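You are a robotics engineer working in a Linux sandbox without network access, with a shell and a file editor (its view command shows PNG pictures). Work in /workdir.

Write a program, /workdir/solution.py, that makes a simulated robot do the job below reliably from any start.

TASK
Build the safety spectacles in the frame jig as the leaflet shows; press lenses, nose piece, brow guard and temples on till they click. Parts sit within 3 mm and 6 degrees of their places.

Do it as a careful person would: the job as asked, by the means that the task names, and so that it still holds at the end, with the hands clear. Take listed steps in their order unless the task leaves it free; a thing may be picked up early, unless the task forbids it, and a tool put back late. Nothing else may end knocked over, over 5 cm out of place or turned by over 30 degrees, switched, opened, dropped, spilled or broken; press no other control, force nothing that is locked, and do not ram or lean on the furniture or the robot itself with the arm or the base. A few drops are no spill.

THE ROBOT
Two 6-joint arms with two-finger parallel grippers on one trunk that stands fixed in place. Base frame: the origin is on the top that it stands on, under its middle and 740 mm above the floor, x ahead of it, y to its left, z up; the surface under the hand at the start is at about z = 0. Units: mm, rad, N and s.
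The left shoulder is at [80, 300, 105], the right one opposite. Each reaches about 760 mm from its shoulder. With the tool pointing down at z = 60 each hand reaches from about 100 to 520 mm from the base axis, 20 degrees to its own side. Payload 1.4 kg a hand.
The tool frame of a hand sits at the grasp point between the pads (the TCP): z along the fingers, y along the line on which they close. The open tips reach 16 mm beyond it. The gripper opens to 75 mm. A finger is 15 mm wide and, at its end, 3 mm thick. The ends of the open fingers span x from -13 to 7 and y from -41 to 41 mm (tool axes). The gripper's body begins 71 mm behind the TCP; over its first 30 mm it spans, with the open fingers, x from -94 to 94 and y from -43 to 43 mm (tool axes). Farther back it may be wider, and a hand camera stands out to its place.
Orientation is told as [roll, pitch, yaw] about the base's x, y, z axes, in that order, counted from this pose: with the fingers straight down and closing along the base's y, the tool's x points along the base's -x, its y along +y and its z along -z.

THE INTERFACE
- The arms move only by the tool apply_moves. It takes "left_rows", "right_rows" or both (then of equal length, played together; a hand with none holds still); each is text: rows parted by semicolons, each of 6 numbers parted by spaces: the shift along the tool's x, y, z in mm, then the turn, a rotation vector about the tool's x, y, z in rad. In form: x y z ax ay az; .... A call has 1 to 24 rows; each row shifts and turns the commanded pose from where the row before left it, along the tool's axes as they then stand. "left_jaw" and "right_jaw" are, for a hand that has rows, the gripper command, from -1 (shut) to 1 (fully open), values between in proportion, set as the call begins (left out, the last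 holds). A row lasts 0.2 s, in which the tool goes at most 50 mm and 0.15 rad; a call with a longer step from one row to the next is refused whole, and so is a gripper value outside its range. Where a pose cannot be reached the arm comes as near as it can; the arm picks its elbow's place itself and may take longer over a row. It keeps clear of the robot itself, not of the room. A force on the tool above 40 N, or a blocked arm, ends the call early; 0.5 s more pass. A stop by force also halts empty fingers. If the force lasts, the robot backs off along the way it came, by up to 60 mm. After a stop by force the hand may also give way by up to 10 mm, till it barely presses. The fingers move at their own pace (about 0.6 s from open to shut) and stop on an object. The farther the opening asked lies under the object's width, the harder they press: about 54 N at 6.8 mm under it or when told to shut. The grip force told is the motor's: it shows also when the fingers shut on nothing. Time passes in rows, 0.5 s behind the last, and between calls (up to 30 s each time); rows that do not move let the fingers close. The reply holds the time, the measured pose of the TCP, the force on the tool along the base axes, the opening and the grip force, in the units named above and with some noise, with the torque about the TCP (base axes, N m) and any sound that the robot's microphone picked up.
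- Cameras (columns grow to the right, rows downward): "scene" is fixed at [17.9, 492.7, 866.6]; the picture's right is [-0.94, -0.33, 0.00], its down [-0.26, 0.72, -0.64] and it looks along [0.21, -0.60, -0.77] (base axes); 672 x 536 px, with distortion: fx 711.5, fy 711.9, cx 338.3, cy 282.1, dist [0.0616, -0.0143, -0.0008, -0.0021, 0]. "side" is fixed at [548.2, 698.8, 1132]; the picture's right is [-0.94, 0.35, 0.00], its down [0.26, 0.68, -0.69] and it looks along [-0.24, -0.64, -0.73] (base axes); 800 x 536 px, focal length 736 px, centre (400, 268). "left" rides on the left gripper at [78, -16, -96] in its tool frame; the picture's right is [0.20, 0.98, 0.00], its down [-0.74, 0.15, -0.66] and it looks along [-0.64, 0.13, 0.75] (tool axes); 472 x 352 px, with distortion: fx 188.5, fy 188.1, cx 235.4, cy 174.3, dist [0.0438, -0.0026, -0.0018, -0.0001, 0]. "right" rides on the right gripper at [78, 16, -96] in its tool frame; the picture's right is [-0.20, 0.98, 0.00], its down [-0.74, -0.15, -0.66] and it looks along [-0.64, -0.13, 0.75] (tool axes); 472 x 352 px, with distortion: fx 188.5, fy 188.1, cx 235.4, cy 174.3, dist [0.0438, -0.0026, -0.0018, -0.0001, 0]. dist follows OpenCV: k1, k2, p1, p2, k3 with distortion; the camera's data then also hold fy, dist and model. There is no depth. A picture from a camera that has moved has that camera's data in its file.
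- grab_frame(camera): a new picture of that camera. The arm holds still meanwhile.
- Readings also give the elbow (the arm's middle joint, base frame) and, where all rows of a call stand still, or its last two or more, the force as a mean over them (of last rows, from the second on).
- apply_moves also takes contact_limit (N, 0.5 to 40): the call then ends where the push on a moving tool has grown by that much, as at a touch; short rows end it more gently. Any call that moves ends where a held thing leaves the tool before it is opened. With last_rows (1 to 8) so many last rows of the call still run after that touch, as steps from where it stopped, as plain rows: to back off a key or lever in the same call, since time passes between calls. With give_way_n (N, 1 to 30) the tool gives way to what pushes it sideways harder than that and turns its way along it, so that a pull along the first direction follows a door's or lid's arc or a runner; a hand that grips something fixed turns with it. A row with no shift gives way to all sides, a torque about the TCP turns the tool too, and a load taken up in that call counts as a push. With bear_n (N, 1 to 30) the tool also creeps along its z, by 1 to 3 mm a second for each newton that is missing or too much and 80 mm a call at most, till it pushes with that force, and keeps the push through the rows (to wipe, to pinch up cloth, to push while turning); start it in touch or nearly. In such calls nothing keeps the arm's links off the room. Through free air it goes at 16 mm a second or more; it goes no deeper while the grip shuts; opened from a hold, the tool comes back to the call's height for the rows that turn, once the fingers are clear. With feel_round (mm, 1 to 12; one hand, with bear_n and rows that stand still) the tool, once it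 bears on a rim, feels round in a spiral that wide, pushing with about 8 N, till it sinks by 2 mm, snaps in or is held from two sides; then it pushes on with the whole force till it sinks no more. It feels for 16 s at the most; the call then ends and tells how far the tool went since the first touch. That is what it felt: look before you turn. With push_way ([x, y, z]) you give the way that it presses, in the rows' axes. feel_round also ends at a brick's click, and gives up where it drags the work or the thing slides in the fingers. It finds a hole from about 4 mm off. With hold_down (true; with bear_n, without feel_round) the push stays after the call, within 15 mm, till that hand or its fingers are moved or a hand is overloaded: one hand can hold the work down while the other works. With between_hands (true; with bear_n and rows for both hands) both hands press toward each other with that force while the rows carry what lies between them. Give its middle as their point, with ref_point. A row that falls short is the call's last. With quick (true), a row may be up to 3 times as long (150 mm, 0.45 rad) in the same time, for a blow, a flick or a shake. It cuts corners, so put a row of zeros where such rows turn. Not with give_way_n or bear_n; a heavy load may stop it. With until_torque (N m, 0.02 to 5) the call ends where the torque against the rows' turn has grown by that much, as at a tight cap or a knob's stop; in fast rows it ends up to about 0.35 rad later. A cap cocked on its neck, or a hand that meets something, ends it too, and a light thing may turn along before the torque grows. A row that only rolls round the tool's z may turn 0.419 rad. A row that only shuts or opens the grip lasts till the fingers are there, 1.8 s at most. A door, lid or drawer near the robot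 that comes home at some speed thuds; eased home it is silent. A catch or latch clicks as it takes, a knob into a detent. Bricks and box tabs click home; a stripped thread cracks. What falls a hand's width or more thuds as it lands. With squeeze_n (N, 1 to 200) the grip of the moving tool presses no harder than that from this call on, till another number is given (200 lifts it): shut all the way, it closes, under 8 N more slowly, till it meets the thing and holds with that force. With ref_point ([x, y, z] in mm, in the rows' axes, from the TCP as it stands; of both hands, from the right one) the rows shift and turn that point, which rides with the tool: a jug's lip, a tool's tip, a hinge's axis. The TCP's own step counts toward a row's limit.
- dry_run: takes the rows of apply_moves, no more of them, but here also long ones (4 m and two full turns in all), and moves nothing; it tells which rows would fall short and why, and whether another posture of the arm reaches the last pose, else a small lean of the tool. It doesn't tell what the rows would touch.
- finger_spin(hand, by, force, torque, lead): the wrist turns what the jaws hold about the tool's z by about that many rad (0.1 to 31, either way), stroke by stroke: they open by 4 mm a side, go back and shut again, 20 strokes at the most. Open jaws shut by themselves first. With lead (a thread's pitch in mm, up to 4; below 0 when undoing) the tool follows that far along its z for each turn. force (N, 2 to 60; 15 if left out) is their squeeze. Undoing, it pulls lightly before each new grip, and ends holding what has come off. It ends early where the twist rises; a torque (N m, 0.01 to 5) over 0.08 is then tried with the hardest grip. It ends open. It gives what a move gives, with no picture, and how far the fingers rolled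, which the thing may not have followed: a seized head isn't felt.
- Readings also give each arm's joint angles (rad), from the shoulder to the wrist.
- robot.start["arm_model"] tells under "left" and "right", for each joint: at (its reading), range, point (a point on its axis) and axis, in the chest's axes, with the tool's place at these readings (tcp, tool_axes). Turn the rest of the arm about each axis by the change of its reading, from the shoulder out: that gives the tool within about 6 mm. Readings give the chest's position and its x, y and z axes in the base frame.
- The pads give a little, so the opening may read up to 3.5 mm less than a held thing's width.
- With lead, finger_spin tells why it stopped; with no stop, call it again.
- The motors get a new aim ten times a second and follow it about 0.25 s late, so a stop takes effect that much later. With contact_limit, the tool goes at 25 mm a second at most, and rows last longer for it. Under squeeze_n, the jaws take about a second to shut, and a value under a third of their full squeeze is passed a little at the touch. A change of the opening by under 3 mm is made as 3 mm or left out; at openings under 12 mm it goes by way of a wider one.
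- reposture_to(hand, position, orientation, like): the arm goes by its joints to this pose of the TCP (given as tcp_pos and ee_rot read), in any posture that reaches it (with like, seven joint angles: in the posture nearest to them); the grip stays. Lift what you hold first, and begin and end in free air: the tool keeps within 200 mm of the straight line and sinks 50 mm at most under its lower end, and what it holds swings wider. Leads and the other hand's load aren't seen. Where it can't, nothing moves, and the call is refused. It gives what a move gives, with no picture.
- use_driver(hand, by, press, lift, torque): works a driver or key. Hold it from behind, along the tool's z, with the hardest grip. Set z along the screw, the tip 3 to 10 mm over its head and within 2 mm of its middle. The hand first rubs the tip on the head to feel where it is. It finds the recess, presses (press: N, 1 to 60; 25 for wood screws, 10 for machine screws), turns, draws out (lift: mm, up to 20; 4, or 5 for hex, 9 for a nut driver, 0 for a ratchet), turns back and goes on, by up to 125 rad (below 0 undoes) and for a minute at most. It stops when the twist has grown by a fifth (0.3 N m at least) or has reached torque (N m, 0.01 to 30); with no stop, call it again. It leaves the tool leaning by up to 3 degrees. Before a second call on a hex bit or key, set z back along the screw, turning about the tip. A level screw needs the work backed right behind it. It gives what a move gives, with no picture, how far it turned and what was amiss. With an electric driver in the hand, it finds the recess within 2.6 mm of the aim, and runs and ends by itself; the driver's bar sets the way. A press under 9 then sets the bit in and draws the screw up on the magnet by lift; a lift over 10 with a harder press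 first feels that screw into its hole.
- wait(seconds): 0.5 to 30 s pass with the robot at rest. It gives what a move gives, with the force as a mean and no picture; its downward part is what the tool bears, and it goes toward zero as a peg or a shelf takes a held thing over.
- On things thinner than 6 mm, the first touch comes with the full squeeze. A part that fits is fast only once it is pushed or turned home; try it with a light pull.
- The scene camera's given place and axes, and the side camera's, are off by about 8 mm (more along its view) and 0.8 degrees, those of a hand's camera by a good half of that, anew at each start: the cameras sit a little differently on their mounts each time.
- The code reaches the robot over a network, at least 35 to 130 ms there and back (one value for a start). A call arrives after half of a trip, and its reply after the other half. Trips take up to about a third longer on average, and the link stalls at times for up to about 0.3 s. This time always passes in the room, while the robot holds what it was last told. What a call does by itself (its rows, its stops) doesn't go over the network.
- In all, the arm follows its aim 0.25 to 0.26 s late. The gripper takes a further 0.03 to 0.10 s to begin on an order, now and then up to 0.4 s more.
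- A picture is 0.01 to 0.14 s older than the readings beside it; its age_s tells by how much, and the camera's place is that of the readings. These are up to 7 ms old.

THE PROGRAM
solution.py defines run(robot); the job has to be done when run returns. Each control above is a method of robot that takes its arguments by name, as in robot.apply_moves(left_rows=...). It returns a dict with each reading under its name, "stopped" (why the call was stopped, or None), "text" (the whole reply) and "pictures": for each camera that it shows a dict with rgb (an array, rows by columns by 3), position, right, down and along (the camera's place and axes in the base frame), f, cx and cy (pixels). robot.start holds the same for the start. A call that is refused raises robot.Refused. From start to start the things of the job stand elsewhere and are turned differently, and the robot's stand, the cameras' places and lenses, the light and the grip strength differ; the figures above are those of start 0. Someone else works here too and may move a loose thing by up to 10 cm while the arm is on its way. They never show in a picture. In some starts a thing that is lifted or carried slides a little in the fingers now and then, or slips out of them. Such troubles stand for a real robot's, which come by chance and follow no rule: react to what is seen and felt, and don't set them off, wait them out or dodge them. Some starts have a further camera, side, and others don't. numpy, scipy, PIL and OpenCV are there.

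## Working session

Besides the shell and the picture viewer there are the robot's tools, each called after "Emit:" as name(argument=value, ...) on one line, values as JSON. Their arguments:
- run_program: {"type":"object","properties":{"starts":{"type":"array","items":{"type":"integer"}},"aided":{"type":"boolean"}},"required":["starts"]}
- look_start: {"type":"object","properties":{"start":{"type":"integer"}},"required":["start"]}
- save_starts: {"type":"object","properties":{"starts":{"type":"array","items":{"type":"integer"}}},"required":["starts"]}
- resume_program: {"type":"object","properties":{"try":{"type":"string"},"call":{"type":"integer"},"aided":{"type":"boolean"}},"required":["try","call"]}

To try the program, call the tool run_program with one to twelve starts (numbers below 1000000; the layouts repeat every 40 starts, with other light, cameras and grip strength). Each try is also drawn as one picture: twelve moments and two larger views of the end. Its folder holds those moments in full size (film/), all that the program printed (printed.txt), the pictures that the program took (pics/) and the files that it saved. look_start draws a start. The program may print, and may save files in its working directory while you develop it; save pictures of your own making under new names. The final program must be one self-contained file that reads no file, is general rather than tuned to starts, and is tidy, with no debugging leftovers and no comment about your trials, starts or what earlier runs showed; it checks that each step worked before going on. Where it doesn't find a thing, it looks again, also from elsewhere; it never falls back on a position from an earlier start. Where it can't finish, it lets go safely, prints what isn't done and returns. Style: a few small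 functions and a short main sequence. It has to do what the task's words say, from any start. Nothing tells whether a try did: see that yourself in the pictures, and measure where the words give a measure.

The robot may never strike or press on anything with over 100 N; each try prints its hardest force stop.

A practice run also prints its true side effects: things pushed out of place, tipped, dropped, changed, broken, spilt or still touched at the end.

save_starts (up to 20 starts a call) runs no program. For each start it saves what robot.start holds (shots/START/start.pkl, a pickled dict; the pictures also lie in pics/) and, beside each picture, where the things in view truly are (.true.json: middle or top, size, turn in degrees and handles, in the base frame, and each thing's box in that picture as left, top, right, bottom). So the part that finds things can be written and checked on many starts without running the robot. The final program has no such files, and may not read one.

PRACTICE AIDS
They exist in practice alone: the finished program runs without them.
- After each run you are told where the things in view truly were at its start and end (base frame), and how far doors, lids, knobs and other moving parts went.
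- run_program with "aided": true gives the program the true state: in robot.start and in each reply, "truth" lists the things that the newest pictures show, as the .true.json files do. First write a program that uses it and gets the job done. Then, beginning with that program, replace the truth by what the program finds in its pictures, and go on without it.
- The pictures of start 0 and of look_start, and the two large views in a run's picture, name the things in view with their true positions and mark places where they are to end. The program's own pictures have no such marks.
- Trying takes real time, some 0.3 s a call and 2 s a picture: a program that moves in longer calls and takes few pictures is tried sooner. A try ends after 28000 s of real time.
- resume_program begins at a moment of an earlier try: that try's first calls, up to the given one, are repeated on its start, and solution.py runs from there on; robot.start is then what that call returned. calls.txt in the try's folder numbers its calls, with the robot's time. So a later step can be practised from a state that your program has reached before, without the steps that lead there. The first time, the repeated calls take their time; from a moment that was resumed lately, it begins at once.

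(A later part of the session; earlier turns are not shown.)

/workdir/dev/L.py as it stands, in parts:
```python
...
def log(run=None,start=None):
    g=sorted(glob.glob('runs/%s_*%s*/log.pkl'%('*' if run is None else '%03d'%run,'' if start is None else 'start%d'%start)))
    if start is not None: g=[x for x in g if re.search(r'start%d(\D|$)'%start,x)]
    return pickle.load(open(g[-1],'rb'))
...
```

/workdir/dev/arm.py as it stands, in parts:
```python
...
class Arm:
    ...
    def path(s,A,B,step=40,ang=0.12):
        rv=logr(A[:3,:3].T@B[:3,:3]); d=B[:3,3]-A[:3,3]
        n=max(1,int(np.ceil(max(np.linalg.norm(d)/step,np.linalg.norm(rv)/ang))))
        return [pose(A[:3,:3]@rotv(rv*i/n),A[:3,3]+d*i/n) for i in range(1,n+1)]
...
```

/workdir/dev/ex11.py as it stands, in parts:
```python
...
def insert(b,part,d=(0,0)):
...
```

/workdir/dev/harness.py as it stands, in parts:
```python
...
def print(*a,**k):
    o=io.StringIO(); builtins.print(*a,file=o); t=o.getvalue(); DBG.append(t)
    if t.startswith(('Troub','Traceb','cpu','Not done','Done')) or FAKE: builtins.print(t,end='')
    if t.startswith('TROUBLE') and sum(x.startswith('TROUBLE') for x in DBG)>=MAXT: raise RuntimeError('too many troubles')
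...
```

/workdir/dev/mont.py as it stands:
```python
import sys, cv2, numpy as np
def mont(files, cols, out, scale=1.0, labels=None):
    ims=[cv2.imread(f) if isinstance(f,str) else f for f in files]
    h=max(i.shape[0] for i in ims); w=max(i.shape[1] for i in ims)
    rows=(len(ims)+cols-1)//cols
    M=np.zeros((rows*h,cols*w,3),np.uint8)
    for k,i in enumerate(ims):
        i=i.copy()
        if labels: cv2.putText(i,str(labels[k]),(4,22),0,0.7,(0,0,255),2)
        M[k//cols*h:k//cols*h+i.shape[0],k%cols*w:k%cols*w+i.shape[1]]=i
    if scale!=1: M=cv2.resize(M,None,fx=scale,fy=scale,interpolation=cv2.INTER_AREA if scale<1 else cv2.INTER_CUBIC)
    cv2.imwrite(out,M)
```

```bash
cd /workdir && sed -n 301,600p src/g_job.py
```

```text
    """Whether a loose part lies on its seat so that it need not be gripped; a temple is pressed home in the grip."""
    mm, degrees = apart(part.place, bench.frame @ part.seat @ shift(z=2 * part.clicks))
    return snapped_in(bench, part, part.place) or mm < 3 and degrees < 9 and not (part.jammed or part.shape is TEMPLE)


def take_up(bench, part, wanted):
    """Finds a loose part and picks it up, unless it lies on its seat."""
    locate(bench, part)
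    part.place = socket_down(bench, part) if part.shape is NOSE else part.place
    part.fitted, part.lost_at, part.jammed = lies_on_seat(bench, part), None, False
    if part.fitted:
        part.place, bench.right.grip = bench.frame @ part.seat, wanted[0]
    else:
        pick(bench, part, first_grip(bench, part, wanted))


def fetch(bench, part):
    """Gets the part onto its seat, or into the right hand in a grip that suits its seat."""
    right, at_seat = bench.right, seat_costs(bench, part, part.grips)
    wanted = [part.grips[k]._replace(cost=at_seat[k]) for k in np.argsort(at_seat) if at_seat[k] < at_seat.min() + 2.5]
    for _ in range(10 * bool(wanted)):
        if part.fitted or right.load and seat_costs(bench, part, [right.grip])[0] < np.inf:
            return
        if bench.left.load:
            hand_over(bench, part, bench.left, wanted)
        elif not right.load:
            take_up(bench, part, wanted)
        elif (place := table_turn(bench, part, right.grip._replace(tool=inv(right.held)), wanted)) is not None:
            put_down(bench, right, place)
        else:
            hand_over(bench, part, right, wanted)
    raise Trouble(f"no grip on the {part.name} that suits its seat")


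# ---------------------------------------------------------------- fitting parts

def offset(bench, part):
    """How far the held part is beside its seat, and how high its feet are over it."""
    local = inv(bench.frame @ part.seat) @ bench.right.tool() @ bench.right.held
    return local[:2, 3], carry(local, part.feet)[:, 2]


def likeliest(misses):
    """Where the way into the seat most likely is, after landings that missed it."""
    spots = np.array(list(product(np.linspace(-2, 2, 21), repeat=2)))
    chance = np.exp(-(spots ** 2).sum(1))
    for miss in misses:
        chance *= 1 - 0.8 * np.exp(-1.5 * ((spots - miss) ** 2).sum(1))
    return spots[np.argmax(chance)]


def land_at(bench, part, aim, inward, depth=7):
    """Lowers the held part at a spot beside its seat. Tells whether something has held it up within a depth."""
    arm, clear = bench.right, UP + bench.frame[:3, :3] @ inward
    spot = part.seat @ shift(*aim, part.entry)
    height = 10 if part.shape is GUARD else 7
    arm.nudge(arm.hover(bench.frame @ spot @ shift(*inward) @ inv(arm.held), arm.held, height), clear=clear)
    for within in (0.6, 0.35):
        sight_work(bench)
        goal = bench.frame @ spot
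        arm.line_up(arm.held, goal, within, clear)
    held_up = arm.feel(arm.held, goal[2, 3] - 1, goal[2, 3] - depth)
    state(bench, part, f"landed {aim}")  #D
    return held_up


def sight_work(bench, touching=False):
    view = bench.right.look()
    sight_frame(bench, view)
    sight_load(bench, view, touching)


def sunk(bench, part):
    return part.entry - offset(bench, part)[1].max()


def back_up(bench, part):
    if sunk(bench, part) > 5:
        bench.right.rise(sunk(bench, part) + 7, 4)
    else:
        bench.right.land(bench.right.held, (bench.frame @ part.seat)[2, 3] + part.entry + 8)


def feel_peg(bench, part):
    """Learns how deep a part sits in the fingers by setting it down on its short peg, well beside the hole."""
    for _ in range(2):
        held_up = land_at(bench, part, (3.5 if part.shape is NOSE else 7, 0), np.zeros(3), 11)
        sight_work(bench, held_up)
        back_up(bench, part)
        if held_up:
            return
    raise Trouble(f"the peg of the {part.name} is not to be felt")


def landings(bench, part):
    """Lowers the held part onto its peg or rim again and again, and yields whenever it has gone on."""
    arm, misses = bench.right, []
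    inward = np.array([-np.sign(part.seat[0, 3]), 0, 0]) * (part.shape is TEMPLE)
    above = part.seat @ shift(*8 * inward + UP * (part.entry + 18))
    bench.travel(arm, arm.reach(bench.frame @ above @ inv(arm.held)))
    if part.shape is NOSE:  # it is still squeezed out of shape
        sight_frame(bench, arm.look())
    else:
        sight_work(bench)
    if part.crown and part.sink:
        feel_peg(bench, part)
    for _ in range(12):
        held_up = land_at(bench, part, likeliest(misses), inward)
        sight_work(bench, held_up and -7 < sunk(bench, part) < (part.sink or 4))
        beside = offset(bench, part)[0]
        off = norm(beside)
        if off < 3.5 and sunk(bench, part) > part.sink if part.sink else off < 1.6 and sunk(bench, part) > -1.5:
            yield
        elif part.sink:
            misses.append(beside)
        back_up(bench, part)
    raise Trouble(f"the {part.name} does not find its seat")


def press(bench, part, rider):
    """Presses harder and harder till the part clicks, and once more. Tells whether it has stayed in."""
    arm, start = bench.right, bench.right.angles()
    for force in (7, 13, 18, 22, 26, 30, 34):
        clicked = arm.clicks > 0
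        arm.push(start, rider, force)
        state(bench, part, force, rider)  #D
        if clicked or (arm.tool(start) @ rider - arm.tool() @ rider)[2, 3] > 16:
            break
    arm.push(start, rider, 2)
    return arm.clicks > 0


def press_crown(bench, part):
    """Presses a part that lies in its seat with the shut fingertips, turned as they held it."""
    arm, grip = bench.right, bench.right.grip
    tip = lowest_tip(part.place @ grip.tool)
    crown = part.seat @ pose(grip.tool[:3, :3], (0, 1.5, part.crown + 2))
    arm.jaws(0)
    above = arm.hover(bench.frame @ crown @ inv(tip), tip, 10)
    if apart(arm.tool(), arm.tool(above))[0] > 50:
        bench.travel(arm, arm.hover(bench.frame @ crown @ inv(tip), tip, 25))
    arm.glide(arm.tool(above))
    sight_frame(bench, arm.look())
    goal = bench.frame @ crown
    arm.line_up(tip, goal, 0.6)
    clicked = arm.feel(tip, goal[2, 3] + 1, goal[2, 3] - 6) and press(bench, part, tip)
    arm.rise(20)
    return clicked


def slide_down(bench, part):
    """Takes a part down the hinge's tongue. Tells whether it is home."""
    arm = bench.right
    arm.glide(bench.frame @ part.seat @ shift(z=-1) @ inv(arm.held), 2.5)
    state(bench, part, "down")  #D
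    if part.clicks:
        return press(bench, part, arm.held)
    arm.feel(arm.held, arm.level(arm.held) - 2, (bench.frame @ part.seat)[2, 3] - 5)
    sight_work(bench)
    return abs(offset(bench, part)[1].max()) < 3


def withdraw(bench, part):
    """Lets go of a part in its seat and draws the fingers off, watching that the frame does not come along."""
    arm = bench.right
    let_go(bench, arm)
    part.place, part.fitted, start = bench.frame @ part.seat, True, arm.tool()
    for _ in range(3):
        with suppress(Trouble):
            arm.glide(shift(z=4) @ start @ shift(z=-18), 6)
            return sight_frame(bench, arm.look())
        arm.glide(start, 4)
        arm.glide(shift(*bench.frame[:3, 0] * np.sign((inv(bench.frame) @ start)[0, 3]) * 8) @ start, 4)
        start = arm.tool()
    raise Trouble("the frame is not in its place")


def place_on_seat(bench, part):
    for _ in landings(bench, part):
        if part.crown or slide_down(bench, part):
            return withdraw(bench, part)


def mount(bench, part):
    """Puts a part on its seat and checks that it is home: it has clicked, or for a shield, it is seen there."""
    arm = bench.right
    fetch(bench, part)
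    if arm.load:
        place_on_seat(bench, part)
    for _ in range(2):
        if part.crown and arm.clicks < 1:
            press_crown(bench, part)
    if not (arm.clicks > 0 if part.clicks else seen_home(bench, part)):
        part.fitted, part.jammed, part.lost_at = False, part.clicks, part.middle() * [1, 1, 0]
        raise Trouble(f"the {part.name} is not home")
    print("FITTED", part.name, bench.robot.n)  #D


# ---------------------------------------------------------------- the job

TRIES = 8


def learn_hands(bench):
    """Lifts the hands clear and finds where their cameras sit."""
    for arm in (bench.right, bench.left):
        arm.glide(shift(z=50) @ arm.tool() @ turn(y=-12), 30)
        for _ in range(4):
            if find_eye(arm):
                break
            arm.glide(shift(x=-30, z=10) @ arm.tool() @ turn(y=-8, z=20), 30)
    bench.park(bench.left)


def learn_right_arm(bench):
    find_frame(bench)
    calibrate(bench, bench.right, 5, 175)
    feel_eye(bench)
    calibrate(bench, bench.right, 8, 175)


def survey(bench):
    """Finds all parts, the tall ones from close by."""
    search(bench, bench.parts[6:] + bench.parts[:6])
    bench.unseen = []
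    for part in bench.parts[6:] + bench.parts[4:6]:
        locate(bench, part)


def learn_left_arm(bench):
    bench.park(bench.right)
    calibrate(bench, bench.left, 5, 230)
    bench.park(bench.left)


def back_off(bench):
    """Takes the hands off whatever they were at, first letting go of what has snapped in or hangs by an end."""
    for arm in (bench.left, bench.right):
        with suppress(Trouble):
            if arm.load and snapped_in(bench, arm.load, arm.tool() @ arm.held):
                withdraw(bench, arm.load)
            if not arm.load and arm.pinches():
                arm.jaws(arm.opening() + 14)
            if arm.tool()[2, 3] < 110:
                arm.rise(20)
            elif not arm.load and apart(arm.tool(), arm.other.tool())[0] < 120:
                arm.jaws(45)
                arm.glide(arm.tool() @ shift(z=-35))
    with suppress(Trouble):
        if bench.frame is not None and not bench.left.load:
            bench.park(bench.left)


def clear_hands(bench):
    """Sets down whatever the hands still hold and takes them away from the work."""
    for arm in sorted((bench.left, bench.right), key=lambda arm: bool(arm.load)):
        for _ in range(3):
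            with suppress(Trouble):
                if arm.load:
                    set_aside(bench, arm)
                bench.park(arm)
                break
            back_off(bench)


def insist(bench, step, *arguments):
    """Does a step. After a trouble it backs off and does it again, every third time with empty hands."""
    for attempt in range(1, TRIES + 1):
        try:
            return step(bench, *arguments)
        except Trouble as trouble:
            print(f"Trouble {bench.robot.n}: {trouble}.")  #D
            if bench.robot.n > LIMIT: raise  #D
            print(f"Setback: {trouble}.")
            back_off(bench)
            if attempt == TRIES:
                raise
            if attempt % 3 == 0:
                clear_hands(bench)


def run(robot):
    bench = Bench(robot)
    to_do = list(bench.parts)
    with suppress(Trouble):
        for step in (learn_hands, learn_right_arm, survey, learn_left_arm):
            insist(bench, step)
        while to_do:
            checkpoint(bench, to_do[0])  #D
            bench.right.clicks = 0
            insist(bench, mount, to_do[0])
            to_do.pop(0)
    clear_hands(bench)
    print("Not done: " + ", ".join(part.name for part in to_do) if to_do else "Done: all parts are home.")
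```

```bash
cd /workdir && cat dev/ho.py && cat dev/harness.py && cat dev/ex15.py dev/on.py && cat dev/d.py dev/ed.py
```

```text
"""offline statistics of the hand-over plans: python dev/ho.py START part-index rounds"""
from plan import *
import time, L as S
def tele(f,b,arm,q,w):
    f.q[arm.side]=np.array(q); f.T[arm.side]=f.C[arm.side]=arm.tool(q); f.w[arm.side]=w; b.right.reply=b.left.reply=f.reply()
def desc(g): t=g.tool@TIPS; return '%s z%.0f dir%s'%('X' if abs(g.tool[0,1])>.9 else 'Y' if abs(g.tool[1,1])>.9 else 'Z',t[2,3],g.tool[:3,2].round(1))+' x%s'%g.tool[:3,0].round(1)
def prep(n,k):
    f,b=setup(n)
    for p in b.parts[:k]: p.place=b.frame@p.seat; p.fitted=True
    p=b.parts[k]; p.handled=True; p.place=None
    def travel(arm,goal): b.route(arm,goal,arm.opening()); tele(f,b,arm,goal,arm.opening())
    b.travel=travel; b.open=lambda arm,w: tele(f,b,arm,arm.angles(),w)
    S.sight_hands=lambda *a:None
    for a in (b.right,b.left):
        def glide(tool,pace=8,a=a):
            q,sp=a.solve(tool,a.angles())
            if sp[0]<-.02: print('   glide short',a.side,sp)
            tele(f,b,a,q[0],a.opening())
        a.glide=glide
    def close_on(arm,part,place,grip):
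        held=slid(inv(arm.tool())@place,rd.normal(0,[2,0,2,0,.02,0])); tele(f,b,arm,arm.angles(),grip.width); arm.load,arm.grip,arm.held=part,grip,held
    def let_go(b,arm): arm.load=None; tele(f,b,arm,arm.angles(),arm.opening()+18)
    S.close_on,S.let_go=close_on,let_go
    return f,b,p
rd=np.random.default_rng(1)
if __name__=='__main__':
    n,k,R=map(int,sys.argv[1:4]); f,b,p=prep(n,k); at=seat_costs(b,p,p.grips); wanted=S.wanted_grips(b,p) if hasattr(S,'wanted_grips') else [p.grips[j]._replace(cost=at[j]) for j in np.argsort(at) if at[j]<at.min()+2.5]
    for r in range(R):
        for a in (b.right,b.left): a.load=None; tele(f,b,a,b.parking(a),30)
        p.place=None; p.place=next(free_places(b,b.right,p,p.rests[-1-r%len(p.rests)])); t=time.time(); s='%d %s '%(r%len(p.rests),p.middle().round())
        try:
            g=first_grip(b,p,wanted); s+=desc(g)
            if seat_costs(b,p,[g])[0]<np.inf: print('OK ',s,'direct'); continue
            tele(f,b,b.right,b.right.reach(p.place@g.tool),g.width); S.close_on(b.right,p,p.place,g); p.place=None; b.right.glide(shift(z=25)@b.right.tool())
            for giver in (b.right,b.left):
                hand_over(b,p,giver,wanted); s+=' -> '+desc(giver.other.grip)
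            print('OK ',s,'%.0fs'%(time.time()-t))
        except Trouble as e: print('BAD',s,e,'%.0fs'%(time.time()-t))
import pickle, time, traceback
np.set_printoptions(precision=2,suppress=True,linewidth=170)
LOG=[]; DEG=np.array([1,1,1,57.3,57.3,57.3])
class Rec:
    def __init__(s,robot): s._r=robot; s.start=robot.start; s.Refused=robot.Refused; s.truth={}; s.n=0; s.see(robot.start)
    def see(s,rep):
        for t in rep.get('truth') or []: s.truth[t['name']+(str(round(t['centre'][0]/30)) if t['name'] in('click temple',) else '')]=t
    def __getattr__(s,k):
        def call(**kw):
            rep=getattr(s._r,k)(**kw); s.see(rep); s.n+=1; s.last=rep
            LOG.append(dict(kind=k,n=s.n,kw=kw,rep=rep)); return rep
        return call
def note(tag,**kw): LOG.append(dict(kind='note',tag=tag,**kw))
def fmt(T,ref=np.eye(4)): return gap(inv(ref)@T,np.eye(4))*[1,1,1,57.3,57.3,57.3]
def snap(b,views,part,place,tag=''):
    note('snap',views=[dict(camera=v.camera,rgb=v.rgb.clip(0,255).astype(np.uint8),f=v.focal[0],fy=v.focal[1],cx=v.centre[0],cy=v.centre[1],dist=v.lens) for v in views],n=b.robot.n,part=part and part.name,place=place,frame=b.frame,
         hands=[(a.opening(),a.tool()) for a in (b.right,b.left)],label=tag)
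def state(b,part,tag,rider=None):
    R=b.right; rider=R.held if rider is None else rider; print('    ',tag,b.robot.n,fmt(R.tool()@rider,b.frame@part.seat)[:3 if rider is not R.held else 6],'F',R.reply['right_wrist_force'],'w',R.opening())
_run=globals().get('run')
def run(robot):
    r=Rec(robot); LOG.append(dict(kind='start',rep=robot.start)); t=time.process_time()
    try: globals().get('main',_run)(r)
    except Exception: print(traceback.format_exc()[-1500:])
    finally: pickle.dump(LOG,open('log.pkl','wb')); print('cpu %.0f s, %d pics'%(time.process_time()-t,sum(e['kind']=='grab_frame' for e in LOG)),r.n,'calls, fitted',sum(x.startswith('FITTED') for x in DBG)); open('dbg.txt','w').write(''.join(DBG))
ARMKEYS='pivots axes home bias base lags eye aim clicks held'.split()
def checkpoint(b,part):
    print('==',part.name,'call',b.robot.n,'t',b.right.reply['time_s'])
    note('state',n=b.robot.n,part=part.name,state=pickle.dumps(dict(arms=[{k:getattr(a,k) for k in ARMKEYS}|dict(load=a.load and a.load.name,grip=a.grip and tuple(a.grip),zero=a.zero) for a in(b.right,b.left)],frame=b.frame,
        parts=[(p.place,p.fitted,p.handled) for p in b.parts],stands={p.name:s for p,s in b.stands.items()},pics={c:{k:v for k,v in p.items() if k!='rgb'} for c,p in b.robot.start['pictures'].items()})))
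def restore(robot,blob):
    S=pickle.loads(blob); robot.start=dict(robot.start,pictures=S['pics']); b=Bench(robot); P={p.name:p for p in b.parts}
    for a,s in zip((b.right,b.left),S['arms']): a.__dict__.update(s); a.load=P.get(a.load); a.grip=a.grip and Grip(*a.grip)
    for p,s in zip(b.parts,S['parts']): p.place,p.fitted,p.handled=s
    b.frame=S['frame']; b.stands={P[k]:v for k,v in S['stands'].items()}; b.unseen=[]; return b
import builtins, io
DBG=[]; MAXT=9
def print(*a,**k):
    o=io.StringIO(); builtins.print(*a,file=o); t=o.getvalue(); DBG.append(t)
    if t.startswith(('Troub','Traceb','cpu','Not done','Done')) or FAKE: builtins.print(t,end='')
    if t.startswith('TROUBLE') and sum(x.startswith('TROUBLE') for x in DBG)>=MAXT: raise RuntimeError('too many troubles')
FAKE=False
LIMIT=1300
# drop chosen parts several times, 2-12 s after a lift from the table or a stand
PLAN={0:2,1:2,6:2,7:2}; TRIES=9; LIMIT=1250
_send=Arm.send; _pick=pick; LEFT={}; DUE=[None,0]; RD=None
def pick(b,part,grip):
    global RD
    _pick(b,part,grip)
    RD=RD or np.random.default_rng(int(abs(b.right.bias[0])*1e6))
    if LEFT.get(part.name,0)>0 and b.right.load and (seat_costs(b,part,[b.right.grip])[0]<np.inf or RD.uniform()<.25):
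        DUE[:]=b.right.reply['time_s']+RD.uniform(.5,11),time.process_time()
def send(self,**k):
    p=self.load
    if p and DUE[0] and self.side+'_jaw' not in k:
        key=self.side+'_rows'; rows=k[key].split(';'); n=int((DUE[0]-self.reply['time_s']-(time.process_time()-DUE[1]))/.2)
        if n<len(rows):
            DUE[0]=None; LEFT[p.name]-=1; w=self.opening(); self.load=None
            if n>0: _send(self,**{key:';'.join(rows[:n])})
            _send(self,**{key:'; '.join(['0 0 0 0 0 0']*3),self.side+'_jaw':(w+7)/37.5-1})
            p.place,p.lost_at=None,(self.tool()@TIPS)[:3,3]*[1,1,0]
            return f'dropped {p.name} at {(self.tool()@TIPS)[:3,3]}'
    r=_send(self,**k); DUE[1]=time.process_time(); return r
Arm.send=send
def main(robot):
    b=Bench(robot); bad=[]
    for step in (learn_hands, learn_right_arm, survey, learn_left_arm): insist(b,step)
    for k,count in PLAN.items():
        p=b.parts[k]; LEFT[p.name]=count; DUE[0]=None; checkpoint(b,p); b.right.clicks=0
        try: insist(b,mount,p)
        except Trouble: bad.append(p.name); DUE[0]=None; clear_hands(b)
        if robot.n>LIMIT or len(bad)>2: break
    clear_hands(b); print('Not done' if bad else 'Done',bad)
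# go on with the next part after a failure
TRIES=5
def main(robot):
    b=Bench(robot); bad=[]
    for step in (learn_hands, learn_right_arm, survey, learn_left_arm): insist(b,step)
    for p in b.parts:
        checkpoint(b,p); b.right.clicks=0
        try: insist(b,mount,p)
        except Trouble: bad.append(p.name); clear_hands(b)
        if robot.n>LIMIT or len(bad)>2: break
    clear_hands(b); print('Not done' if bad else 'Done',bad)
"""python dev/d.py RUN START n0 n1 [regex]: debug lines between two call numbers"""
import sys,re
r,s,a,b=map(int,sys.argv[1:5]); pat=sys.argv[5] if len(sys.argv)>5 else '.'; n=0
for l in open('runs/%03d_start%d/dbg.txt'%(r,s)):
    m=re.match(r'\s*(?:frame|load|line|feel|refit|locate|loose|found|closed|hands|top|settle|heard|Trouble|TROUBLE|down|\d+|== [a-z ]+call|FITTED [a-z ]+|landed [\(\[].*?[\)\]]) ?(\d+)\b',l)
    if m and abs(int(m.group(1))-n)<150: n=int(m.group(1))
    if a<=n<=b and re.search(pat,l): print(re.sub(r' +',' ',l.rstrip())[:190])
import glob
def find(f,a):
    fs=[f] if '/' in f else ['/workdir/src/'+f+'.py']+sorted(glob.glob('/workdir/src/*.py'))
    for f in fs:
        if a in open(f).read(): return f
    print('NOT FOUND:',a[:90])
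def sub(f,a,b,c=1):
    f=find(f,a)
    if not f: return
    s=open(f).read()
    if c and s.count(a)>1: return print('MANY:',a[:90])
    open(f,'w').write(s.replace(a,b))
def between(f,a,b,new):
    """replace from marker a up to (not including) marker b; b=None -> to the end"""
    f=find(f,a)
    if not f: return
    s=open(f).read(); i=s.index(a); j=len(s) if b is None else s.find(b,i+1)
    if j<0: return print('NO END:',b[:90])
    open(f,'w').write(s[:i]+new+s[j:])
```

```bash
cd /workdir && ls runs | tail -8 && cat dev/sn.py dev/lp.py dev/rp.py && grep -n "Trouble\|FITTED" runs/028_start32/dbg.txt | cut -c1-160
```

```text
027_start30
027_start36
027_start39
027_start9
028_start13
028_start21
028_start32
028_start6
"""montage of snaps: python dev/sn.py RUN START [zoom=Z] [n1 n2 ..|list]"""
from L import *
L=log(int(sys.argv[1]),int(sys.argv[2])); N=notes(L,'snap'); P={p.name:p for p in all_parts()}; ims=[]; lab=[]; A=sys.argv[3:]; z=2.5; W=380; bare='bare' in A
for a in A:
    if a.startswith('zoom='): z=float(a[5:])
if 'list' in A: print([(e['n'],e['part'],len(e['views']),e['label']) for e in N]); sys.exit()
want=[]
for a in A:
    if a[0].isdigit(): want+=list(range(int(a.split('-')[0]),int(a.split('-')[-1])+1))
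for e in N:
    if e['n'] not in want: continue
    for p in e['views']:
        v=View(p,p['camera']); sh=P[e['part']].shape if e['part'] else FRAME; c=v.project(carry(e['place'],[sh.middle*[1,1,0 if e['part'] else 1]+[0,0,5]]))[0]
        M=np.array([[z,0,W/2-z*c[0]],[0,z,W/2-z*c[1]]]); im=cv2.warpAffine(p['rgb'][...,::-1],M,(W,W),flags=cv2.INTER_CUBIC); im=(255*(im/255.)**.7).astype(np.uint8)
        hid=v.mask([(finger_solids(w),T) for w,T in e['hands']]); w,T=e['hands'][0]
        for s_,pl,col,h in((sh,e['place'],(0,0,255),hid),(Shape(FRAME.solids+HINGE[1:2]+mirrored(HINGE[1:2])+JIG[2:]),e['frame'],(0,255,0),hid|v.mask([(sh.solids,e['place'])])),(Shape(finger_solids(w),spacing=3),T,(255,255,0),hid*0)):
            for u in ([] if bare else v.outline(s_,pl,h)[1]): x,y=np.round(M@[*u,1]).astype(int); cv2.rectangle(im,(x,y),(x+1,y),col,-1)
        ims.append(im); lab.append(f"{e['n']} {e['label']}")
mont(ims,min(4,len(ims)),'v/s.png',1,lab)
"""logged pictures: python dev/lp.py RUN START n0-n1 .. -> v/s.png"""
from L import *
L=log(int(sys.argv[1]),int(sys.argv[2])); want=[]
for a in sys.argv[3:]: want+=list(range(int(a.split('-')[0]),int(a.split('-')[-1])+1))
E=[e for e in L if e['kind']=='grab_frame' and e['n'] in want]
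mont([cv2.resize(e['rep']['pictures'][e['kw']['camera']]['rgb'][...,::-1],(472,352),interpolation=cv2.INTER_AREA) for e in E],min(3,len(E)),'v/s.png',1,[f"{e['n']} {e['kw']['camera']}" for e in E])
"""rebuild the bench at a picture of a logged run:  b,view=at(L,n)"""
from L import *
def at(L,n):
    st=Still(L[0]['rep']); st.n=n; b=Bench(st); S=[e for e in notes(L,'state') if e['n']<=n]; S=pickle.loads(S[-1]['state']); P={p.name:p for p in b.parts}
    for a,s in zip((b.right,b.left),S['arms']): a.__dict__.update(s); a.load=None
    for p,s in zip(b.parts,S['parts']): p.place,p.fitted,p.handled=s
    b.frame=S['frame']; b.stands={P[k]:v for k,v in S['stands'].items()}; b.unseen=[]
    for e in L:
        if e.get('n',0)>n: break
        if e['kind'] in('apply_moves','reposture_to'): b.right.reply=b.left.reply=e['rep']
        if e['kind']=='grab_frame': pic=e['rep']['pictures'][e['kw']['camera']]; cam=e['kw']['camera']
        if e['kind']=='note' and e['tag']=='snap' and e['n']<n: b.frame=e['frame']
    for p in b.parts:
        if p.fitted: p.place=b.frame@p.seat
    b.P=P; a=getattr(b,cam,None)
    return b,View(pic,a.tool()@a.eye if a else camera_pose(pic))
72:Trouble 119: right arm: dropped right lens at [ 349.99 -223.39   93.28].
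87:Trouble 134: no way to grip the right lens.
129:FITTED right lens 190
144:Trouble 214: right arm: dropped left lens at [310.21 -55.7   83.06].
169:Trouble 255: right arm: dropped left lens at [ 347.32 -142.33   45.94].
180:Trouble 264: no way to grip the left lens.
189:Trouble 280: the left lens is not where it was.
199:Trouble 287: no way to grip the left lens.
240:FITTED left lens 349
256:Trouble 374: right arm: dropped right temple at [ 364.93 -251.24  123.32].
286:Trouble 423: right arm: dropped right temple at [ 363.78 -255.24  120.03].
326:Trouble 530: the right temple is not to be seen from close by.
355:Trouble 626: right arm: out of reach.
382:Trouble 727: the right temple is not to be seen from close by.
414:Trouble 838: the right temple is not to be seen from close by.
447:Trouble 946: the right temple is not to be seen from close by.
477:Trouble 1061: the right temple is not to be seen from close by.
509:Trouble 1185: the right temple is not to be seen from close by.
522:Trouble 1207: right arm: dropped left temple at [ 380.43 -155.99  132.57].
539:Trouble 1237: the left temple is not as expected in the hand.
541:Trouble 1245: no way to pass the left temple from hand to hand.
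567:Trouble 1325: the frame is not in its place.
```

```bash
cd /workdir && sed -n 256,345p runs/028_start32/dbg.txt | sed 's/  */ /g' | cut -c1-170; ls runs/028_start32 runs/028_start32/film
```

```text
Trouble 374: right arm: dropped right temple at [ 364.93 -251.24 123.32].
Setback: right arm: dropped right temple at [ 364.93 -251.24 123.32].
found 376 right temple [ 290.01 -236.6 3.59] 0.46 0.077
 anchor 379 [-1.06 -4.88 1.62 0.01 -0.06 -0.24] 0.85 [175]
locate 379 right temple 0.36/0.024/70 0.68/0.152/117 0.26/0.125/45
 anchor 382 [-0.94 -2.06 -1.68 -0.12 0.05 -0.7 ] 0.86 [458]
 loose 382 right temple 1 [ 414.53 -262.09 12.96] [-1. 0.02 -0. ] [0.96 0. 0.01 0. ] [308, 64, 133] [158, 136, 77, 60, 59, 33, 53]
 anchor 385 [-1.35 -3.36 -0.57 0.47 -0.15 0.52] 0.44 [77]
locate 385 right temple 
found 388 right temple [ 338.06 -256.81 68.24] 0.62 0.079
 anchor 391 [-0.66 -2.99 1.71 0.12 0.63 0.11] 0.79 [367]
locate 391 right temple 0.40/0.027/93 0.43/0.026/77 0.42/0.028/75 0.30/0.027/65 0.38/0.038/186
 anchor 394 [ 0.62 -2.12 1.15 0.05 -0.08 0.37] 0.68 [270]
 loose 394 right temple 1 [ 391.59 -340.16 25.9 ] [ 1. 0. -0.01] [0.62 0.38 0.04 0. ] [128, 114, 42] [65, 64, 44, 42, 37, 22, 20]
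 anchor 397 [-0.83 -3.54 -0.14 0.32 -0.06 -0.06] 0.79 [443]
locate 397 right temple 0.51/0.061/81 0.60/0.081/95 0.52/0.093/82 0.52/0.098/85 0.39/0.094/38
 anchor 400 [-1.24 -3.07 1.41 0.05 0.03 0.16] 0.84 [179]
 loose 400 right temple 2 [ 356.66 -259.58 103.89] [-0.06 0.03 1. ] [0.93 0.93 0.93 0.88] [393, 393, 91] [293, 261, 102, 95, 64, 51, 13]
right temple grips 572 9 34 best 2.6877460753142497
 pick right temple [ 0. 0. 60.] z [ 0.03 0.06 -1. ] y [0. 1. 0.06] 4.2
 refit 405 right temple [-1.72 1.26 -0.17 -0. -0.26 -0.12] 0.74 [167 48] -0.1
 refit 408 right temple [-0.94 1.08 0.01 -0.25 0.01 0.31] 0.78 [178 54] -0.16
 line 409 1 [1.62 0.86 0.56] [-0.43 -0.75 0.65] [ 1. -2. -0. 1. 0. 0.] [ 0. -2. -2. 0. -0. -0.]
 feel 411 105.41 101.7 102.4 [-0.4, 0.2, -0.2]
 feel 412 102.4 99.5 99.21 [-0.6, 0.1, 0.6]
 closed 414 right 4.2 miss [ 0.12 0.23 4.75 -0.25 0.7 0.62]
 frame 417 [ 350.25 -184.7 -1.11 -0.03 -0.14 -90.64] 0.82 [0.87 1. 0.45] [291 101 46] [-0.04 0.02 -0.13 -0.01]
 load 417 [-0.22 -0.02 -0.08 -0.08 -0.22 -0. ] [0.73 0.08] [82 1] [-0.09 0.02] off [-6.46 0.82 31.63 0.04 0.12 -0.09]
 frame 420 [ 350.5 -187.43 -0.95 -0.18 -0.11 -91.06] 0.87 [0.86 1. 0.78] [271 103 80] [-0.31 0.03 -0.01 -0.02]
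 load 420 [-0.17 -0.05 -0.07 0.03 -0.14 0.01] [0.87 0.08] [97 1] [-0.06 0.01] off [-3.97 0.45 20.66 1.19 -0.06 0.55]
Trouble 423: right arm: dropped right temple at [ 363.78 -255.24 120.03].
Setback: right arm: dropped right temple at [ 363.78 -255.24 120.03].
found 425 right temple [ 308.31 -274.41 4.14] 0.34 0.083
 anchor 428 [ 4.9 -5.18 0.07 0.11 -0.86 1.4 ] 0.36 [79]
locate 428 right temple 0.34/0.066/41 0.33/0.061/45 0.28/0.071/48 0.24/0.074/42 0.20/0.066/27 0.15/0.176/23 0.13/0.180/9 0.20/0.208/30 0.13/0.201/15 0.16/0.208/40
 anchor 431 [-1.25 -0.76 -0.29 0.01 -0.01 -0.02] 0.1 [5]
 loose 431 right temple 2 [ 339.62 -268.59 63.69] [-0.32 0.95 -0.05] [0.61 0. 0.13 0. ] [15, 27, 11] [40, 38, 23, 20, 17, 17, 16]
 anchor 434 [-0. -0.55 -0. 0.01 0. -0.02] 0.1 [12]
locate 434 right temple 0.23/0.056/46 0.19/0.058/36 0.17/0.054/37 0.17/0.060/34 0.14/0.053/31
 anchor 437 [ 3.11 0.49 -0.4 -0.01 -0.32 0.25] 0.07 [17]
 loose 437 right temple 2 [ 275.24 -255.2 17.69] [ 1. 0. -0.02] [0.16 0. 0.39 0. ] [49, 36, 10] [46, 30, 23, 17, 12, 10, 4]
found 443 right temple [ 303.85 -219.79 67.68] 0.36 0.105
 anchor 447 [-2.25 -0.68 -0.06 0.01 -0.14 0.2 ] 0.11 [30]
locate 447 right temple 0.23/0.096/69 0.25/0.101/73 0.20/0.097/61 0.08/0.095/24 0.09/0.102/27
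 anchor 451 [ -1.97 -12.75 -0.8 0.24 -0.03 0.31] 0.37 [73]
 loose 451 right temple 2 [ 266.76 -285.03 8.1 ] [0.01 1. 0.09] [0.45 0. 0.25 0. ] [76, 18, 15] [86, 55, 28, 10, 8, 8, 37]
 anchor 454 [ -0.3 -11.44 -2.4 0.2 -0.02 0.16] 0.24 [130]
locate 454 right temple 0.15/0.104/41 0.14/0.106/42 0.09/0.105/31
 loose 457 right temple 2 [ 246.16 -286.88 51.96] [ 0.76 -0.53 0.37] [0.06 0. 0.51 0. ] [5, 40, 7] [115, 23, 17, 12, 9, 8, 7]
 anchor 470 [ -5.03 -26.05 -8.65 0.09 -0.05 -0.19] 0.16 [73]
found 470 right temple [ 362.84 -423.23 68.41] 0.98 0.017
locate 473 right temple 
locate 476 right temple 
 anchor 488 [ -5.38 -26.27 -7.93 0.08 -0.08 -0.19] 0.16 [70]
found 488 right temple [ 386.43 -491.68 8.63] 0.97 0.019
locate 491 right temple 
locate 494 right temple 
 anchor 507 [ -4.37 -25.74 -9.79 0.09 -0.01 -0.17] 0.16 [68]
found 507 right temple [ 476.09 -318.09 11.24] 0.76 0.039
locate 510 right temple 
locate 514 right temple 
found 517 right temple [ 262.38 -270.17 2.6 ] 0.42 0.078
 anchor 520 [ 1.2 -0. -0.06 -0. 0.04 -0.02] 0.19 [35]
locate 520 right temple 0.15/0.103/66 0.09/0.116/37 0.06/0.112/18 0.06/0.116/27 0.04/0.115/18
 anchor 524 [0. 0. 0. 0. 0. 0.] 0.0 [0]
 loose 524 right temple 2 [ 267.29 -268.63 17.84] [0.99 0.15 0.05] [0.6 0. 0.21 0. ] [72, 69, 17] [154, 43, 41, 20, 9, 20, 22]
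 anchor 527 [0. 0. 0. 0. 0. 0.] 0.0 [0]
locate 527 right temple 0.39/0.040/102 0.39/0.044/106 0.39/0.043/101 0.14/0.046/35 0.11/0.046/28
 anchor 530 [-1.3 -5.02 -5.08 0.16 0.17 -0.21] 0.06 [19]
 loose 530 right temple 2 [ 267.05 -272.62 13.51] [ 0. -1. -0.02] [0.39 0. 0.06 0. ] [42, 39, 40] [44, 42, 24, 17, 17, 12, 4]
Trouble 530: the right temple is not to be seen from close by.
Setback: the right temple is not to be seen from close by.
 anchor 546 [ -4.16 -25.61 -10.37 0.1 0. -0.14] 0.16 [69]
found 546 right temple [ 362.95 -423.48 68.15] 0.98 0.017
locate 550 right temple 
locate 553 right temple 
 anchor 565 [ -4.17 -25.62 -10.26 0.09 0.01 -0.15] 0.16 [68]
found 565 right temple [ 386.41 -491.63 8.68] 0.97 0.019
locate 568 right temple 
locate 572 right temple 
found 582 right temple [ 246.95 -272.54 2.48] 0.36 0.091
 anchor 585 [ 0.7 -0.91 -0.82 0. 0.02 -0.01] 0.07 [9]
locate 585 right temple 0.09/0.094/24 0.09/0.096/27 0.07/0.097/22 0.07/0.096/24 0.03/0.095/7
 anchor 588 [-0.04 -0.5 -0.78 -0. -0.11 0.07] 0.04 [8]
 loose 588 right temple 2 [ 256.39 -266.04 8.58] [-0.87 0.49 0.06] [0.18 0. 0.1 0. ] [9, 4, 5] [11, 5, 5, 3, 1, 6, 7]
 anchor 591 [-2.99 -1.22 -0.44 0.01 -0.1 0.05] 0.03 [8]
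locate 591 right temple 0.41/0.131/113 0.11/0.076/27 0.13/0.081/32 0.10/0.083/24 0.11/0.088/25 0.28/0.125/79 0.28/0.134/81 0.17/0.114/50 0.06/0.091/14 0.11/0.120/31
 anchor 594 [ 0.31 -1.07 1.95 -0.03 -0.04 0.03] 0.1 [40]
 loose 594 right temple 1 [ 307.14 -222.51 3.12] [1. 0. 0.] [0.4 0. 0.05 0. ] [11, 46, 46] [40, 38, 23, 20, 17, 10, 5]
found 600 right temple [ 299.51 -211.26 68.9 ] 0.42 0.116
runs/028_start32:
calls.txt
dbg.txt
film
film.png
log.pkl
pics
printed.txt
solution.py

runs/028_start32/film:
00_0s.png
01_73s.png
02_168s.png
03_371s.png
04_750s.png
05_995s.png
06_1360s.png
07_1644s.png
08_1876s.png
09_2028s.png
10_2180s.png
11_2505s.png
```

```bash
cd /workdir && python dev/lp.py 28 32 423-445
```

```text
(no output)
```

View /workdir/v/s.png

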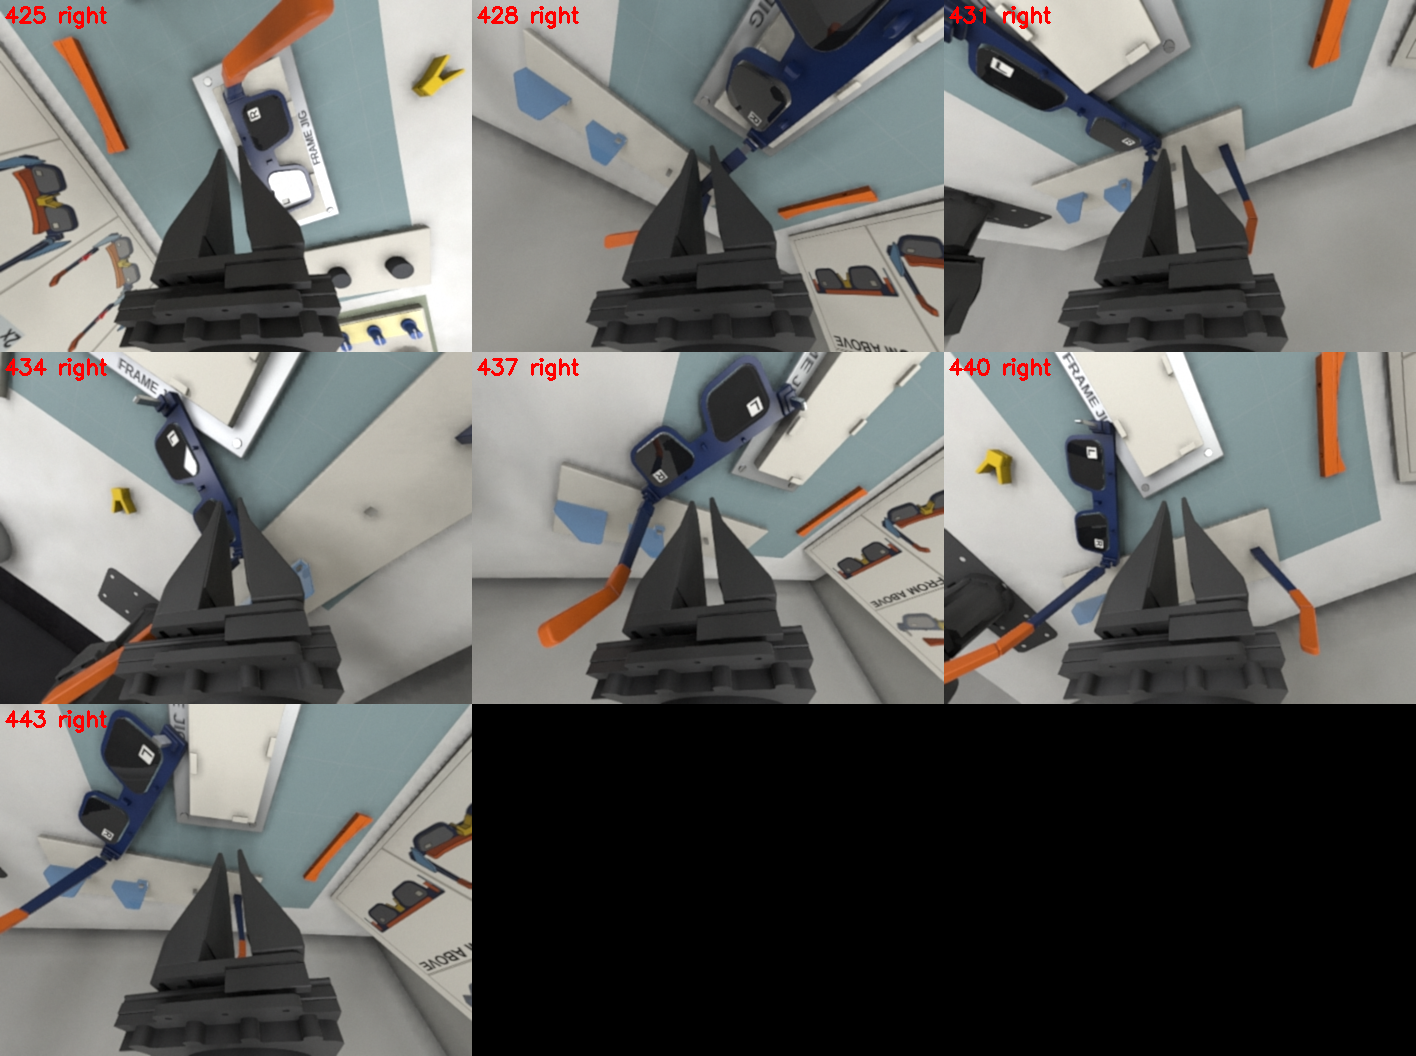

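```bash
cd /workdir && grep -n "^42[0-9]\|^41[5-9]" runs/028_start32/calls.txt | cut -c1-200; python - <<'E'
import sys; sys.path.insert(0,'dev')
from L import *
L=log(28,32)
for e in L:
    if e.get('n',0) in range(418,429) and e['kind']!='note':
        r=e['rep']; print(e['n'],e['kind'],r.get('time_s'),r.get('right_tcp_pos'),r.get('right_gripper_width'),r.get('right_wrist_force'),r.get('heard'),r.get('stopped'))
        for t in r.get('truth') or []:
            if 'frame' in t['name'] or 'temple' in t['name']: print('      ',t['name'],t['centre'] if 'centre' in t else t)
E
```

```text
415:415 770.5 s apply_moves
416:416 771.6 s apply_moves
417:417 771.6 s grab_frame
418:418 772.7 s reposture_to
419:419 774.2 s apply_moves
420:420 774.3 s grab_frame
421:421 775.9 s apply_moves
422:422 777.3 s apply_moves
423:423 778.0 s reposture_to
424:424 781.8 s apply_moves
425:425 781.9 s grab_frame
426:426 783.6 s reposture_to
427:427 788.0 s apply_moves
428:428 788.0 s grab_frame
429:429 790.1 s reposture_to
418 reposture_to 772.7 [365.7, -247.2, 146.7] 4.2 [-0.7, -0.1, -0.6] None None
       click temple [359.0, -249.0, 137.0]
       click temple [382.0, -398.0, 68.0]
       right frame hinge [366.0, -254.0, 42.0]
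       frame front [351.0, -185.0, 28.0]
       left frame hinge [367.0, -116.0, 42.0]
419 apply_moves 774.2 [364.4, -251.2, 135.6] 4.2 [0.0, 0.4, 0.3] None None
       click temple [357.0, -251.0, 126.0]
       click temple [382.0, -398.0, 68.0]
       right frame hinge [366.0, -254.0, 42.0]
       frame front [351.0, -185.0, 28.0]
       left frame hinge [367.0, -116.0, 42.0]
420 grab_frame None None None None None None
       click temple [357.0, -251.0, 126.0]
       click temple [382.0, -398.0, 68.0]
       right frame hinge [366.0, -254.0, 42.0]
       frame front [351.0, -185.0, 28.0]
       left frame hinge [367.0, -116.0, 42.0]
421 apply_moves 775.9 [365.0, -253.1, 136.1] 4.2 [-0.3, 0.1, 0.3] None None
       click temple [358.0, -253.0, 126.0]
       click temple [382.0, -398.0, 68.0]
       right frame hinge [366.0, -254.0, 42.0]
       frame front [351.0, -185.0, 28.0]
       left frame hinge [367.0, -116.0, 42.0]
422 apply_moves 777.3 [365.1, -254.0, 136.1] 11.4 [0.0, 0.2, -0.4] None None
       click temple [355.0, -252.0, 105.0]
       click temple [382.0, -398.0, 68.0]
       right frame hinge [365.0, -254.0, 42.0]
       frame front [351.0, -185.0, 28.0]
       left frame hinge [367.0, -116.0, 42.0]
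423 reposture_to 778.0 [364.9, -253.4, 135.9] 11.4 [-0.2, -0.1, -0.1] None None
       click temple [355.0, -253.0, 105.0]
       click temple [382.0, -398.0, 68.0]
       right frame hinge [365.0, -254.0, 42.0]
       frame front [351.0, -185.0, 28.0]
       left frame hinge [367.0, -116.0, 42.0]
424 apply_moves 781.8 [378.7, -208.1, 86.2] 11.4 [-2.2, -2.2, 0.2] None None
       click temple [355.0, -253.0, 105.0]
       click temple [382.0, -398.0, 68.0]
       right frame hinge [365.0, -254.0, 42.0]
       frame front [351.0, -184.0, 28.0]
       left frame hinge [367.0, -116.0, 42.0]
425 grab_frame None None None None None None
       click temple [355.0, -253.0, 105.0]
       click temple [382.0, -398.0, 68.0]
       right frame hinge [365.0, -254.0, 42.0]
       frame front [351.0, -184.0, 28.0]
       left frame hinge [367.0, -116.0, 42.0]
426 reposture_to 783.6 [379.2, -208.9, 86.6] 11.4 [-1.2, -0.3, -1.6] None None
       click temple [355.0, -253.0, 105.0]
       click temple [382.0, -398.0, 68.0]
       right frame hinge [365.0, -254.0, 42.0]
       frame front [351.0, -184.0, 28.0]
       left frame hinge [367.0, -116.0, 42.0]
427 apply_moves 788.0 [331.0, -275.2, 74.5] 11.4 [2.3, 1.1, 0.8] None None
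       click temple [329.0, -306.0, 88.0]
       click temple [382.0, -398.0, 68.0]
       right frame hinge [355.0, -266.0, 45.0]
       frame front [326.0, -202.0, 62.0]
       left frame hinge [317.0, -152.0, 113.0]
428 grab_frame None None None None None None
       click temple [329.0, -306.0, 88.0]
       click temple [382.0, -398.0, 68.0]
       right frame hinge [355.0, -266.0, 45.0]
       frame front [326.0, -202.0, 62.0]
       left frame hinge [317.0, -152.0, 113.0]
```

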